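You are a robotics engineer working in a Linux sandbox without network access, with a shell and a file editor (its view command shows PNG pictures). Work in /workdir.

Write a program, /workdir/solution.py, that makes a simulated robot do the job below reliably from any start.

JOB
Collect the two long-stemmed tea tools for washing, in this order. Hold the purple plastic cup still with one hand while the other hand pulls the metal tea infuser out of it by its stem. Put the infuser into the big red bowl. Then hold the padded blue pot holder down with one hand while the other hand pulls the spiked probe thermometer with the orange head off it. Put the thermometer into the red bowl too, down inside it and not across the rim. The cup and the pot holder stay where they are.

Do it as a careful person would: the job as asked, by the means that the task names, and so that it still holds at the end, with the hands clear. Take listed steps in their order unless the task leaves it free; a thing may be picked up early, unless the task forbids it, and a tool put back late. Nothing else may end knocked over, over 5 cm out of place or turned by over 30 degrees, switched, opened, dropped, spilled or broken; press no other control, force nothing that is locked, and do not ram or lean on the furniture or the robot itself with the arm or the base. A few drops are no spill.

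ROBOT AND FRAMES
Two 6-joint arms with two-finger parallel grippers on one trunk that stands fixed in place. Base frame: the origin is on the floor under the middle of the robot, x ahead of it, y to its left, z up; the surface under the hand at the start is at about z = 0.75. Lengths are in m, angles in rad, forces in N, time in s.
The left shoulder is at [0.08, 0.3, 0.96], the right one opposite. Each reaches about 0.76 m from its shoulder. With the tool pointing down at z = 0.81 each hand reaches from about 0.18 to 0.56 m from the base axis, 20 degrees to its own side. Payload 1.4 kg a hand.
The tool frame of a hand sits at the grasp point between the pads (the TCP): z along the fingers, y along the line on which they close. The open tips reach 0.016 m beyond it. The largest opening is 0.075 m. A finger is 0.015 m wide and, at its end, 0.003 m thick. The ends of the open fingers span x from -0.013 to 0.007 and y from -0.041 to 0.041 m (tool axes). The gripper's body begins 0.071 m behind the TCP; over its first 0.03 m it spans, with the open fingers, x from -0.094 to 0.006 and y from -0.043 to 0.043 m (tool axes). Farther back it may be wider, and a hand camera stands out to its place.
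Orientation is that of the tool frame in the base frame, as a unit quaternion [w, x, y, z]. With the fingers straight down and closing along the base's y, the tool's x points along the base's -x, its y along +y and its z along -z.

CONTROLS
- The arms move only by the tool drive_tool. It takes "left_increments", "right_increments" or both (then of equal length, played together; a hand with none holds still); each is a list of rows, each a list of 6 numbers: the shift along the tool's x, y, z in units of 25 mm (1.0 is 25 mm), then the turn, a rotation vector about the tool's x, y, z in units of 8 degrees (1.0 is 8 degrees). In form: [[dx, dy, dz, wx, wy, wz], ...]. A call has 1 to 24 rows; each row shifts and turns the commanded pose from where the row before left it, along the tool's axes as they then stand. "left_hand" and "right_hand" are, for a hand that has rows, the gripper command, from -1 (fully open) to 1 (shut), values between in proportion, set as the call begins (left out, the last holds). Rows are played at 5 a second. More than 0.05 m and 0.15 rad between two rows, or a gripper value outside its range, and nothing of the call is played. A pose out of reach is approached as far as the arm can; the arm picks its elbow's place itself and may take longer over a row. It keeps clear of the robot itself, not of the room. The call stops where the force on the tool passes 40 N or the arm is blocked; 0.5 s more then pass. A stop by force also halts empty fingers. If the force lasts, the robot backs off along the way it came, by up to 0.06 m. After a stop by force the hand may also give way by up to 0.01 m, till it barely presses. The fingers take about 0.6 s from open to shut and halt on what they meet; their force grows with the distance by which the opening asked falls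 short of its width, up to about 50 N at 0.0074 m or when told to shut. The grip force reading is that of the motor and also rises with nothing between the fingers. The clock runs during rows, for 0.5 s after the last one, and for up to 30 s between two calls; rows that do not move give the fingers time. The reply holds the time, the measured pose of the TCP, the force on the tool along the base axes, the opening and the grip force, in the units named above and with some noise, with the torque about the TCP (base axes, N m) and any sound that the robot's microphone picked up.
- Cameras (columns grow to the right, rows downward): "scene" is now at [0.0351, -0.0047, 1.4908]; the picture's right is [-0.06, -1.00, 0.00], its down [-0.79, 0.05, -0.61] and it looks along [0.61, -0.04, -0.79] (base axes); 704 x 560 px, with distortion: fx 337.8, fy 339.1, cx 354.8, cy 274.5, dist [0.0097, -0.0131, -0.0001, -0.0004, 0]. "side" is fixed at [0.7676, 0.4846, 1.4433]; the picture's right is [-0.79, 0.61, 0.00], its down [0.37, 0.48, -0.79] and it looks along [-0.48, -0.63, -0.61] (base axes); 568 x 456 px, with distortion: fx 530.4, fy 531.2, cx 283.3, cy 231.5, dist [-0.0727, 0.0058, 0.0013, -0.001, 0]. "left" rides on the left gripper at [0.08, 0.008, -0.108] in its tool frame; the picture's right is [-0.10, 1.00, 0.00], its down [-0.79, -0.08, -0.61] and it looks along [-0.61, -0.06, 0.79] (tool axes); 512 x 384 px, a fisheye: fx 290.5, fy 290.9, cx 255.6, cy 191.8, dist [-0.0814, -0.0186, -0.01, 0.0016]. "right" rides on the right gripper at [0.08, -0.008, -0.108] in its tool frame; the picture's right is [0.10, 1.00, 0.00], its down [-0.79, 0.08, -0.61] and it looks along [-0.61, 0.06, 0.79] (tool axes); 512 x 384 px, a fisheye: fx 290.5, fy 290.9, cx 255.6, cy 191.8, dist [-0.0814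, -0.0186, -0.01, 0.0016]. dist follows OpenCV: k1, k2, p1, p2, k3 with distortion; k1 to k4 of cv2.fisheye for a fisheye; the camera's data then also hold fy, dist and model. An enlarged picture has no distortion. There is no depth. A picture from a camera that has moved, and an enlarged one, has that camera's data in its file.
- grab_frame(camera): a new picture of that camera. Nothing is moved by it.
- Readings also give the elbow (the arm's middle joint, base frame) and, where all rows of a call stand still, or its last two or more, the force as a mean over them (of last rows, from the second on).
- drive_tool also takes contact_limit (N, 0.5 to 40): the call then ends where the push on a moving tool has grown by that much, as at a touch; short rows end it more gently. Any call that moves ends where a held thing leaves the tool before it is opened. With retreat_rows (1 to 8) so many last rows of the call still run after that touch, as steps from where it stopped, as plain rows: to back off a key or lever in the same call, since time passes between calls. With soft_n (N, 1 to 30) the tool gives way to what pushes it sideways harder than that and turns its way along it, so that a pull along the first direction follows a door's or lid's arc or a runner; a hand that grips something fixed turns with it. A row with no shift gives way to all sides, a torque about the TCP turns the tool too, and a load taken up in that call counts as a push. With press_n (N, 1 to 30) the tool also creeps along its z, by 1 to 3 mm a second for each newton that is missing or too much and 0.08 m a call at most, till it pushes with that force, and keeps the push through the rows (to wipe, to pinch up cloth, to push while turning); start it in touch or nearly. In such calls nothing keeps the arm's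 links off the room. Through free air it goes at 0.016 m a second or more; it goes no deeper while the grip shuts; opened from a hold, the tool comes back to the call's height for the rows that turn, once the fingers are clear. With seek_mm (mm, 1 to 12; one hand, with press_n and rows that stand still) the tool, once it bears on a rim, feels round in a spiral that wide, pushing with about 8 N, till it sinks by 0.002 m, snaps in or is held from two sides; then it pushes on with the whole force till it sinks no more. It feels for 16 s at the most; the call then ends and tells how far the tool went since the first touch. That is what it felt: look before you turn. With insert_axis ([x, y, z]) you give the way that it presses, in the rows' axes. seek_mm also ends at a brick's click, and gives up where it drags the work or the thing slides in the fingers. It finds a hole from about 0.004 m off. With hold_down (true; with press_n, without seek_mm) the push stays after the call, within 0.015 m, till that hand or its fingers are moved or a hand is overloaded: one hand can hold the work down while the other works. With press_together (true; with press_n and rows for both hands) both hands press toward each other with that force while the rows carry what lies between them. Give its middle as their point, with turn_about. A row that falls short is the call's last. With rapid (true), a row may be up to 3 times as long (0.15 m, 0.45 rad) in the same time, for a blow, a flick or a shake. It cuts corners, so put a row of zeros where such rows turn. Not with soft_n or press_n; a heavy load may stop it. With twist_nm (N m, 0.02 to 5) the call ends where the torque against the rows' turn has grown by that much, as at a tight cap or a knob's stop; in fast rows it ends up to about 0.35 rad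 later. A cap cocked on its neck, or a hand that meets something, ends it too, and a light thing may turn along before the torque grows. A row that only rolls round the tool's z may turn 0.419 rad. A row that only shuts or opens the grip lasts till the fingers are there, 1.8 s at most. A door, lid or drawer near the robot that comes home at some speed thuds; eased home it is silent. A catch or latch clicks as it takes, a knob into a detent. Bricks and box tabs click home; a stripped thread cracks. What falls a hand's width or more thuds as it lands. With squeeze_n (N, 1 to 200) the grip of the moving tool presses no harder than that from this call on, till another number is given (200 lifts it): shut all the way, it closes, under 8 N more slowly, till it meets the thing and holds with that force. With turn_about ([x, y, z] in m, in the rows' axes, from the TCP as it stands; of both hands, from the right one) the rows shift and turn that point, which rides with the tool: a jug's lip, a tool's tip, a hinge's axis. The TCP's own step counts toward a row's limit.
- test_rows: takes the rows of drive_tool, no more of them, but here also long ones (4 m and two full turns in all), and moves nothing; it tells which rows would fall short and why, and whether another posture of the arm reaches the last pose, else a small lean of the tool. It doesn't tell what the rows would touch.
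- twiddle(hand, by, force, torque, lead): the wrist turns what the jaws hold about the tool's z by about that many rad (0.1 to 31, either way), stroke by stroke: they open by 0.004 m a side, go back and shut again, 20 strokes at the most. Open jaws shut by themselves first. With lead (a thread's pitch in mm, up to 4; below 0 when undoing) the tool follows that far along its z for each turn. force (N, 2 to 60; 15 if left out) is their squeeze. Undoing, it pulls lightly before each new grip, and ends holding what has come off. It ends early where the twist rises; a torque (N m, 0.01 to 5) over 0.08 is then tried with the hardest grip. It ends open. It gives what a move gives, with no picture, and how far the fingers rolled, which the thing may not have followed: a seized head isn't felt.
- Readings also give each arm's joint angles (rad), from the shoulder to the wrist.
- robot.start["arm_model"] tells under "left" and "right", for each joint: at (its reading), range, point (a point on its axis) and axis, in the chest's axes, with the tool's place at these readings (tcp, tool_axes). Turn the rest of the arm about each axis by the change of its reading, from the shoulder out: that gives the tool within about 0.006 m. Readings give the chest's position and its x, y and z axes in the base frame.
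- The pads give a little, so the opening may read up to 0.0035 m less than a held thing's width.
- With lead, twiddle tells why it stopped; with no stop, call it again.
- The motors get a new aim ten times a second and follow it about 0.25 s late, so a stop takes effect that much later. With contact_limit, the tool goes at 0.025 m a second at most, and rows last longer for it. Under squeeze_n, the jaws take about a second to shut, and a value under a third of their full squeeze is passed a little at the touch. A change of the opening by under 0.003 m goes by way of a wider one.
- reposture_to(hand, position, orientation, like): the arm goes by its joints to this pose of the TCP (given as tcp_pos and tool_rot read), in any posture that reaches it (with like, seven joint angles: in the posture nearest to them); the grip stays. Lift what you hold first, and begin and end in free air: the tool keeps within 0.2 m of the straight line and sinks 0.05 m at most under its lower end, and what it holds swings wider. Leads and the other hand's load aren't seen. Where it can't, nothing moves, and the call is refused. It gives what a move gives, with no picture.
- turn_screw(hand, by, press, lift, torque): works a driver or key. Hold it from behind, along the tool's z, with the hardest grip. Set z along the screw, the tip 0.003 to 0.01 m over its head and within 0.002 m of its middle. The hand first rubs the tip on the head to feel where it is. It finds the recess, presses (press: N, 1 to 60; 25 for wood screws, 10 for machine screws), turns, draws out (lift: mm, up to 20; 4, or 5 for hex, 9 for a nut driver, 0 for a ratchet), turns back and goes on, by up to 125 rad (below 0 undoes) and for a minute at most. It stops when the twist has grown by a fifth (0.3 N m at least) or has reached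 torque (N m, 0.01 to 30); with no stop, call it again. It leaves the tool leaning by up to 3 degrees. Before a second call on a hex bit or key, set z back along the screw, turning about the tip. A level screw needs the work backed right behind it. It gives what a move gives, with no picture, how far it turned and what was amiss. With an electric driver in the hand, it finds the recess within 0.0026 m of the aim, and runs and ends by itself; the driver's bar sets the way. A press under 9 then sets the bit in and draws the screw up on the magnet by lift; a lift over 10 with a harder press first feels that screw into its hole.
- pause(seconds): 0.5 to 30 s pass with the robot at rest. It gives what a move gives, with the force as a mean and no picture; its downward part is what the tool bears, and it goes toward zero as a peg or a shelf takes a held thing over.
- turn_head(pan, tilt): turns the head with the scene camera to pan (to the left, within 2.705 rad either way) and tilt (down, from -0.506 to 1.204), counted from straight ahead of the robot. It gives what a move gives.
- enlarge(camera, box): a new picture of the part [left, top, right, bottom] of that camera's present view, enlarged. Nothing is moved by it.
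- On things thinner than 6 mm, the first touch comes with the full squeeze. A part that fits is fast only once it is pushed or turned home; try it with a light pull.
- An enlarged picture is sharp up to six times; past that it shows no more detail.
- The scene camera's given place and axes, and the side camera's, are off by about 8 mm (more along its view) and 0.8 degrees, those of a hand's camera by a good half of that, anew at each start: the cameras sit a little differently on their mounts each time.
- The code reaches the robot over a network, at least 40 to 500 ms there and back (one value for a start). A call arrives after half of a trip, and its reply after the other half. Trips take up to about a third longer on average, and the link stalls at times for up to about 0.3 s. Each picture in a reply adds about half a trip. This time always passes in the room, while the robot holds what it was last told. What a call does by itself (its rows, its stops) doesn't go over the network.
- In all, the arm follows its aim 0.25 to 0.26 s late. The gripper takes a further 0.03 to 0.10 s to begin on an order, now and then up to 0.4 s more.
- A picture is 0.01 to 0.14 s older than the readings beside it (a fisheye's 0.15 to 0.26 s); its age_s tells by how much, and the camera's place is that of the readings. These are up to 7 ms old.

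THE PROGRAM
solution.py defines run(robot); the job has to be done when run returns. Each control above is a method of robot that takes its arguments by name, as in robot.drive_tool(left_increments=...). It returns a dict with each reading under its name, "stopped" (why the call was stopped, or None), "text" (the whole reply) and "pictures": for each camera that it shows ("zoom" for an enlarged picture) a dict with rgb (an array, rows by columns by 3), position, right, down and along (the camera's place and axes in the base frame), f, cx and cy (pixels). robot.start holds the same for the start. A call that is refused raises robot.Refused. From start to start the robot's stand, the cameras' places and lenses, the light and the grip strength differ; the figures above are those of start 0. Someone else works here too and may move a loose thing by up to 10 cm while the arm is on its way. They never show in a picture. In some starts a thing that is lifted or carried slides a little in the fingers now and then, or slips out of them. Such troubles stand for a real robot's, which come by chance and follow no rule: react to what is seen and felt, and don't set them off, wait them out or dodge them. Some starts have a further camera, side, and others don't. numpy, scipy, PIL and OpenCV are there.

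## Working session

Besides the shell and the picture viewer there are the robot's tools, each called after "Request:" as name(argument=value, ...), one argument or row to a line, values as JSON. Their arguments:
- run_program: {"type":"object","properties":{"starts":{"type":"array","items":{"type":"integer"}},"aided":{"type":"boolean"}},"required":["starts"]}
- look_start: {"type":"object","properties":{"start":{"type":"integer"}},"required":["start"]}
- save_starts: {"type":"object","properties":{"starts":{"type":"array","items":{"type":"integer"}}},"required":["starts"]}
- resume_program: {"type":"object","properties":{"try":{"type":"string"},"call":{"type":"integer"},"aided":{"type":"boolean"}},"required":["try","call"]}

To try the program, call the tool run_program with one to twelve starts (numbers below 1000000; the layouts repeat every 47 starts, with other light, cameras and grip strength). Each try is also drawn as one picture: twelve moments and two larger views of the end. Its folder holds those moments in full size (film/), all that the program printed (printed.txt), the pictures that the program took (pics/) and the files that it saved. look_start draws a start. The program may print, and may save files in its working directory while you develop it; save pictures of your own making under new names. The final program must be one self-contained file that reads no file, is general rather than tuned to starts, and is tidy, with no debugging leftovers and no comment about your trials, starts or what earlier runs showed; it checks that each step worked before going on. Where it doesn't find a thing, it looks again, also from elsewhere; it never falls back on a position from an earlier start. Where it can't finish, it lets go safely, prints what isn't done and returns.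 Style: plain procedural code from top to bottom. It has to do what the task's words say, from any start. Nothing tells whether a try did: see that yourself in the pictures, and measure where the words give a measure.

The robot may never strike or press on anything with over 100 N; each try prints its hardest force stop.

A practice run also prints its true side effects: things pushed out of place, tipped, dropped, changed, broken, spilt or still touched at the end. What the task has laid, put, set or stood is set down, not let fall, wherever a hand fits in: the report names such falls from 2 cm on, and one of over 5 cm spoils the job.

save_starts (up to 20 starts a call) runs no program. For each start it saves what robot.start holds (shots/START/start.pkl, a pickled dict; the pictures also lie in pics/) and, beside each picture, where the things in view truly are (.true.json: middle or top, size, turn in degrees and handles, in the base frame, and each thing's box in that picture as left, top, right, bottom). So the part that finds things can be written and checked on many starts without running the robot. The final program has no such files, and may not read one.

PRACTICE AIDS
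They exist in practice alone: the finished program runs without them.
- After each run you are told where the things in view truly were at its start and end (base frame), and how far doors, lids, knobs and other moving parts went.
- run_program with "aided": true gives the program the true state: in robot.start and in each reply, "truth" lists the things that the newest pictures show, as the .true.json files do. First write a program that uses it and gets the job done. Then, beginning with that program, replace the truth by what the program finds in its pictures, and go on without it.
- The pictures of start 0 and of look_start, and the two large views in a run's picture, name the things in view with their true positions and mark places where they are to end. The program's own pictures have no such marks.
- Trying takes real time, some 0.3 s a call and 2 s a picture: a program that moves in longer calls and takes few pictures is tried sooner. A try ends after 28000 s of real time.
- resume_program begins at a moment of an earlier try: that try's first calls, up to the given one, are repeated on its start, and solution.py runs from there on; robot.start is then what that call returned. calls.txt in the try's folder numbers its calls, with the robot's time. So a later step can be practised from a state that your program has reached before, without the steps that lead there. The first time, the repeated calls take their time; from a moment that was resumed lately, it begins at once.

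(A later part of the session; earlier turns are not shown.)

```bash
sleep 200; ps aux | grep fake.py | grep -v grep | wc -l; for f in /tmp/fake_*; do echo "== $f"; grep -E "Trouble|FAKE|The |Not done|Error|plan_|^lay|^\{" $f | cut -c1-260; done
```

```text
0
== /tmp/fake_0_1.txt
plan_pull [-79.117  26.57    0.063  79.981   9.   ] 0.41
plan_pull [-78.812  26.492   0.064  79.003   9.   ] 0.42
plan_pull [-78.812  26.492   0.065  79.254   9.   ] 0.42
   FAKE grip cup [-1.  -0.2 13.3]
plan_pull [-78.812  26.492   0.065  79.254   9.   ] 0.42
   FAKE grip infuser [0.2 0.6 3.7]
lay [39.653 25.056 -0.001 -0.705] 0.16
   FAKE release infuser gap to bowl 0.0007
plan_pick (np.float64(0.05365326361025258), 'left', ({'opening': 0.05, 'widths': (0.012, 0.033), 'x': 0.008}, 0, np.float64(86.25911310667716), np.float64(0.8635014443963936)))
plan_press [ -0.001   0.062   9.299  56.345 -89.464] 0.31
   FAKE grip thermometer [ 7.5 -0.   2.6]
lay [-76.829  20.      0.003  10.362] 0.4
   FAKE release thermometer gap to bowl -0.0016
The infuser is in the bowl.
The thermometer is in the bowl.
{('right', 'body'): (0.023, 10), ('right', 'fingers'): (0.0184, 1), ('right', 'hands'): (0.0103, 19), ('right', 'bend'): (0.2137, 23), ('left', 'body'): (0.0167, 59), ('left', 'fingers'): (0.0143, 59), ('left', 'hands'): (0.0124, 16), ('left', 'bend'): (-0.000
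== /tmp/fake_0_6_pad_-0.03_0.09.txt
plan_pull [-80.159  26.684   0.064  79.981   9.   ] 0.41
plan_pull [-79.241  26.606   0.064  79.003   9.   ] 0.41
plan_pull [-79.241  26.606   0.064  79.254   9.   ] 0.42
   FAKE grip cup [-1.2 -0.2 13.1]
plan_pull [-79.241  26.606   0.064  79.254   9.   ] 0.41
   FAKE grip infuser [0.6 1.4 3.2]
lay [39.814 25.296 -0.002 -1.584] 0.17
   FAKE release infuser gap to bowl 0.0008
plan_pick (np.float64(0.04736152816192677), 'left', ({'opening': 0.05, 'widths': (0.012, 0.033), 'x': 0.008}, 0, np.float64(86.25911310667716), np.float64(0.8635014443963936)))
plan_press [ -0.062  -0.     15.54   56.875 -89.471] 0.3
   FAKE moved pad [-0.03  0.09]
Trouble: things have been moved
plan_pick (np.float64(0.025313911392662595), 'left', ({'opening': 0.05, 'widths': (0.012, 0.033), 'x': 0.008}, 0, np.float64(82.04191701721687), np.float64(0.04647361346736334)))
plan_press [ 0.054 -0.062 84.295 54.693 80.103] 0.43
   FAKE grip thermometer [ 6.9 -0.5  2.2]
lay [-71.423  20.      0.005   3.423] 0.32
   FAKE release thermometer gap to bowl -0.0017
The infuser is in the bowl.
The thermometer is in the bowl.
{('right', 'body'): (0.0239, 10), ('right', 'fingers'): (0.0202, 1), ('right', 'hands'): (0.0101, 19), ('right', 'bend'): (0.1863, 23), ('left', 'body'): (0.0179, 62), ('left', 'fingers'): (0.0149, 62), ('left', 'hands'): (0.0127, 16), ('left', 'bend'): (0.097
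== /tmp/fake_1_2.txt
plan_pull [-67.932  28.406   0.05   63.649   2.075] 1.51
plan_pull [-64.754  28.233   0.051  62.563   2.558] 1.64
plan_pull [-64.754  28.233   0.051  59.272   2.281] 2.09
   FAKE grip cup [-13.6  -0.4   6.4]
plan_pull [-64.754  28.233   0.051  57.142   2.263] 2.16
   FAKE grip infuser [0.4 0.2 5.1]
lay [50.413 25.57  -0.001 -6.255] 0.17
   FAKE release infuser gap to bowl -0.0010
plan_pick (np.float64(0.09865054516370873), 'left', ({'opening': 0.05, 'widths': (0.012, 0.033), 'x': 0.008}, 0, np.float64(82.00811412250063), np.float64(-0.09177274524219736)))
plan_press [  -0.062   -0.03    15.487   59.8   -132.323] 0.29
   FAKE grip thermometer [ 7.1 -0.1  2.5]
lay [-60.715  20.      0.005   2.372] 0.32
   FAKE release thermometer gap to bowl -0.0013
The infuser is in the bowl.
The thermometer is in the bowl.
{('right', 'body'): (0.0064, 10), ('right', 'fingers'): (0.0291, 47), ('right', 'hands'): (-0.0003, 17), ('right', 'bend'): (-0.0004, 10), ('left', 'body'): (0.0073, 21), ('left', 'fingers'): (0.0154, 60), ('left', 'hands'): (0.0011, 16), ('left', 'bend'): (0.
== /tmp/fake_1_7_cup_0.07_-0.07.txt
plan_pull [-71.329  28.694   0.05   64.661   2.153] 1.36
   FAKE moved cup [ 0.07 -0.07]
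Trouble: the cup is not where it was
plan_pull [-55.366  20.824   0.063  46.643   3.271] 2.27
plan_pull [-53.134  18.698   0.068  43.724   6.022] 3.21
plan_pull [-53.134  18.698   0.068  37.761   3.106] 4.0
   FAKE grip cup [ 3.9 -0.4 14.4]
plan_pull [-53.134  18.698   0.068  37.165   3.488] 4.17
   FAKE grip infuser [0.3 0.2 7.1]
lay [50.596 25.604 -0.    -7.098] 0.17
   FAKE release infuser gap to bowl -0.0010
plan_pick (np.float64(0.05872556344806356), 'left', ({'opening': 0.05, 'widths': (0.012, 0.033), 'x': 0.008}, 0, np.float64(86.25911310667716), np.float64(0.8635014443963936)))
plan_press [  -0.062   -0.036   15.755   59.982 -131.846] 0.31
   FAKE grip thermometer [ 7.6 -0.4  2.8]
lay [-62.717  20.      0.004   5.583] 0.36
   FAKE release thermometer gap to bowl -0.0012
The infuser is in the bowl.
The thermometer is in the bowl.
{('right', 'body'): (0.0106, 24), ('right', 'fingers'): (0.0273, 54), ('right', 'hands'): (-0.0025, 24), ('right', 'bend'): (-0.0251, 26), ('left', 'body'): (-0.0025, 28), ('left', 'fingers'): (0.0181, 67), ('left', 'hands'): (-0.003, 22), ('left', 'bend'): (0
== /tmp/fake_2_3_bowl_0.05_-0.08.txt
plan_pull [-78.737  26.455   0.063  74.228   6.942] 0.5
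plan_pull [-77.82   26.901   0.063  73.969   7.2  ] 0.52
plan_pull [-77.82   26.901   0.063  72.676   6.911] 0.55
   FAKE grip cup [-2.4 -0.2 12.9]
plan_pull [-77.82   26.901   0.063  71.709   6.893] 0.56
   FAKE grip infuser [0.8 0.8 3.6]
lay [47.062 25.71  -0.001 -2.476] 0.17
   FAKE moved bowl [ 0.05 -0.08]
Trouble: things have been moved
lay [44.985 25.826 -0.    -4.706] 0.18
   FAKE release infuser gap to bowl 0.0003
plan_pick (np.float64(0.044725415349980424), 'left', ({'opening': 0.05, 'widths': (0.012, 0.033), 'x': 0.008}, 0, np.float64(86.29019766727453), np.float64(-0.19815268959846377)))
plan_press [ 0.061 -0.062 76.662 51.912 65.948] 0.62
   FAKE grip thermometer [ 8.  -0.1  2.1]
lay [-74.352  20.327   0.015  22.52 ] 0.72
   FAKE release thermometer gap to bowl 0.0082
The infuser is in the bowl.
The thermometer is in the bowl.
{('right', 'body'): (0.0195, 17), ('right', 'fingers'): (-0.0, 25), ('right', 'hands'): (0.0099, 19), ('right', 'bend'): (-0.0001, 23), ('left', 'body'): (0.0189, 15), ('left', 'fingers'): (0.022, 62), ('left', 'hands'): (0.01, 16), ('left', 'bend'): (-0.0009,
== /tmp/fake_2_8_bowl_-0.07_-0.07.txt
plan_pull [-79.027  26.877   0.063  76.222   8.155] 0.47
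plan_pull [-78.395  26.633   0.064  74.608   8.874] 0.49
plan_pull [-78.395  26.633   0.064  73.934   8.687] 0.5
   FAKE grip cup [-1.9 -0.4 12.9]
plan_pull [-78.395  26.633   0.064  73.107   7.913] 0.5
   FAKE grip infuser [0.2 0.5 3.6]
lay [46.771 25.065 -0.    -0.375] 0.16
   FAKE moved bowl [-0.07 -0.07]
Trouble: things have been moved
lay [35.544 24.124  0.001  0.154] 0.14
   FAKE release infuser gap to bowl 0.0008
plan_pick (np.float64(0.04444708013459696), 'left', ({'opening': 0.05, 'widths': (0.012, 0.033), 'x': 0.008}, 0, np.float64(86.29019766727453), np.float64(-0.19815268959846377)))
plan_press [  -0.062   -0.046   17.351   60.913 -134.413] 0.3
   FAKE grip thermometer [ 7.7 -0.3  2. ]
lay [-67.74   20.084   0.015   0.625] 0.45
   FAKE release thermometer gap to bowl -0.0011
The infuser is in the bowl.
The thermometer is in the bowl.
{('right', 'body'): (0.02, 10), ('right', 'fingers'): (0.0162, 26), ('right', 'hands'): (0.0101, 19), ('right', 'bend'): (-0.0052, 23), ('left', 'body'): (0.0178, 15), ('left', 'fingers'): (0.0141, 65), ('left', 'hands'): (0.0108, 16), ('left', 'bend'): (0.295
== /tmp/fake_3_4_cup_-0.03_0.09.txt
plan_pull [-73.255  25.655   0.063  71.132   4.889] 0.74
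   FAKE moved cup [-0.03  0.09]
Trouble: things have been moved
plan_pull [-77.231  24.209   0.065  55.118   8.94 ] 0.84
plan_pull [-76.925  24.596   0.065  55.118   8.588] 0.87
plan_pull [-76.925  24.596   0.066  53.903   8.671] 0.95
   FAKE grip cup [ 0.3 -0.4 13.6]
plan_pull [-76.925  24.596   0.066  54.111   8.653] 1.05
   FAKE grip infuser [1.2 0.8 2.5]
lay [47.344 27.931  0.001 -5.08 ] 0.21
   FAKE release infuser gap to bowl -0.0020
plan_pick (np.float64(0.04945617001549372), 'left', ({'opening': 0.05, 'widths': (0.012, 0.033), 'x': 0.008}, 0, np.float64(86.25911310667716), np.float64(0.8635014443963936)))
plan_press [  -0.019    0.062   11.976   57.103 -123.576] 0.31
   FAKE grip thermometer [7.8 0.1 2.7]
lay [-61.742  20.368   0.015  12.754] 0.53
   FAKE release thermometer gap to bowl -0.0013
The infuser is in the bowl.
The thermometer is in the bowl.
{('right', 'body'): (0.0156, 20), ('right', 'fingers'): (0.0296, 54), ('right', 'hands'): (0.0037, 24), ('right', 'bend'): (-0.0478, 26), ('left', 'body'): (0.0147, 22), ('left', 'fingers'): (0.0193, 67), ('left', 'hands'): (0.0046, 23), ('left', 'bend'): (0.0
== /tmp/fake_4_5_head_0.04_0.03.txt
plan_pull [-79.96   26.625   0.064  77.89    9.   ] 0.41
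plan_pull [-79.96   27.173   0.064  77.937   9.   ] 0.42
plan_pull [-79.96   27.173   0.064  76.721   9.   ] 0.43
   FAKE grip cup [-2.1 -0.5 12.8]
plan_pull [-79.96   27.173   0.064  75.754   9.   ] 0.43
   FAKE grip infuser [-0.9  0.3  4.2]
lay [43.151 25.951 -0.001 -1.925] 0.18
   FAKE release infuser gap to bowl -0.0001
plan_pick (np.float64(0.04283955388519818), 'left', ({'opening': 0.05, 'widths': (0.012, 0.033), 'x': 0.008}, 0, np.float64(86.29019766727453), np.float64(-0.19815268959846377)))
plan_press [ -0.062  -0.     16.989  57.47  -89.593] 0.3
   FAKE moved head [0.04 0.03]
Trouble: things have been moved
plan_pick (np.float64(0.04949929374036233), 'left', ({'opening': 0.05, 'widths': (0.012, 0.033), 'x': 0.008}, 0, np.float64(86.29019766727453), np.float64(-0.19815268959846377)))
plan_press [  -0.053   -0.01    20.214   73.015 -119.739] 0.13
   FAKE grip thermometer [ 7.4 -0.5  2.9]
lay [-71.837  20.      0.004   8.25 ] 0.35
   FAKE release thermometer gap to bowl -0.0014
The infuser is in the bowl.
The thermometer is in the bowl.
{('right', 'body'): (0.0244, 12), ('right', 'fingers'): (0.0287, 32), ('right', 'hands'): (0.0099, 19), ('right', 'bend'): (0.0045, 23), ('left', 'body'): (0.019, 64), ('left', 'fingers'): (0.016, 64), ('left', 'hands'): (0.0115, 20), ('left', 'bend'): (0.1186
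```

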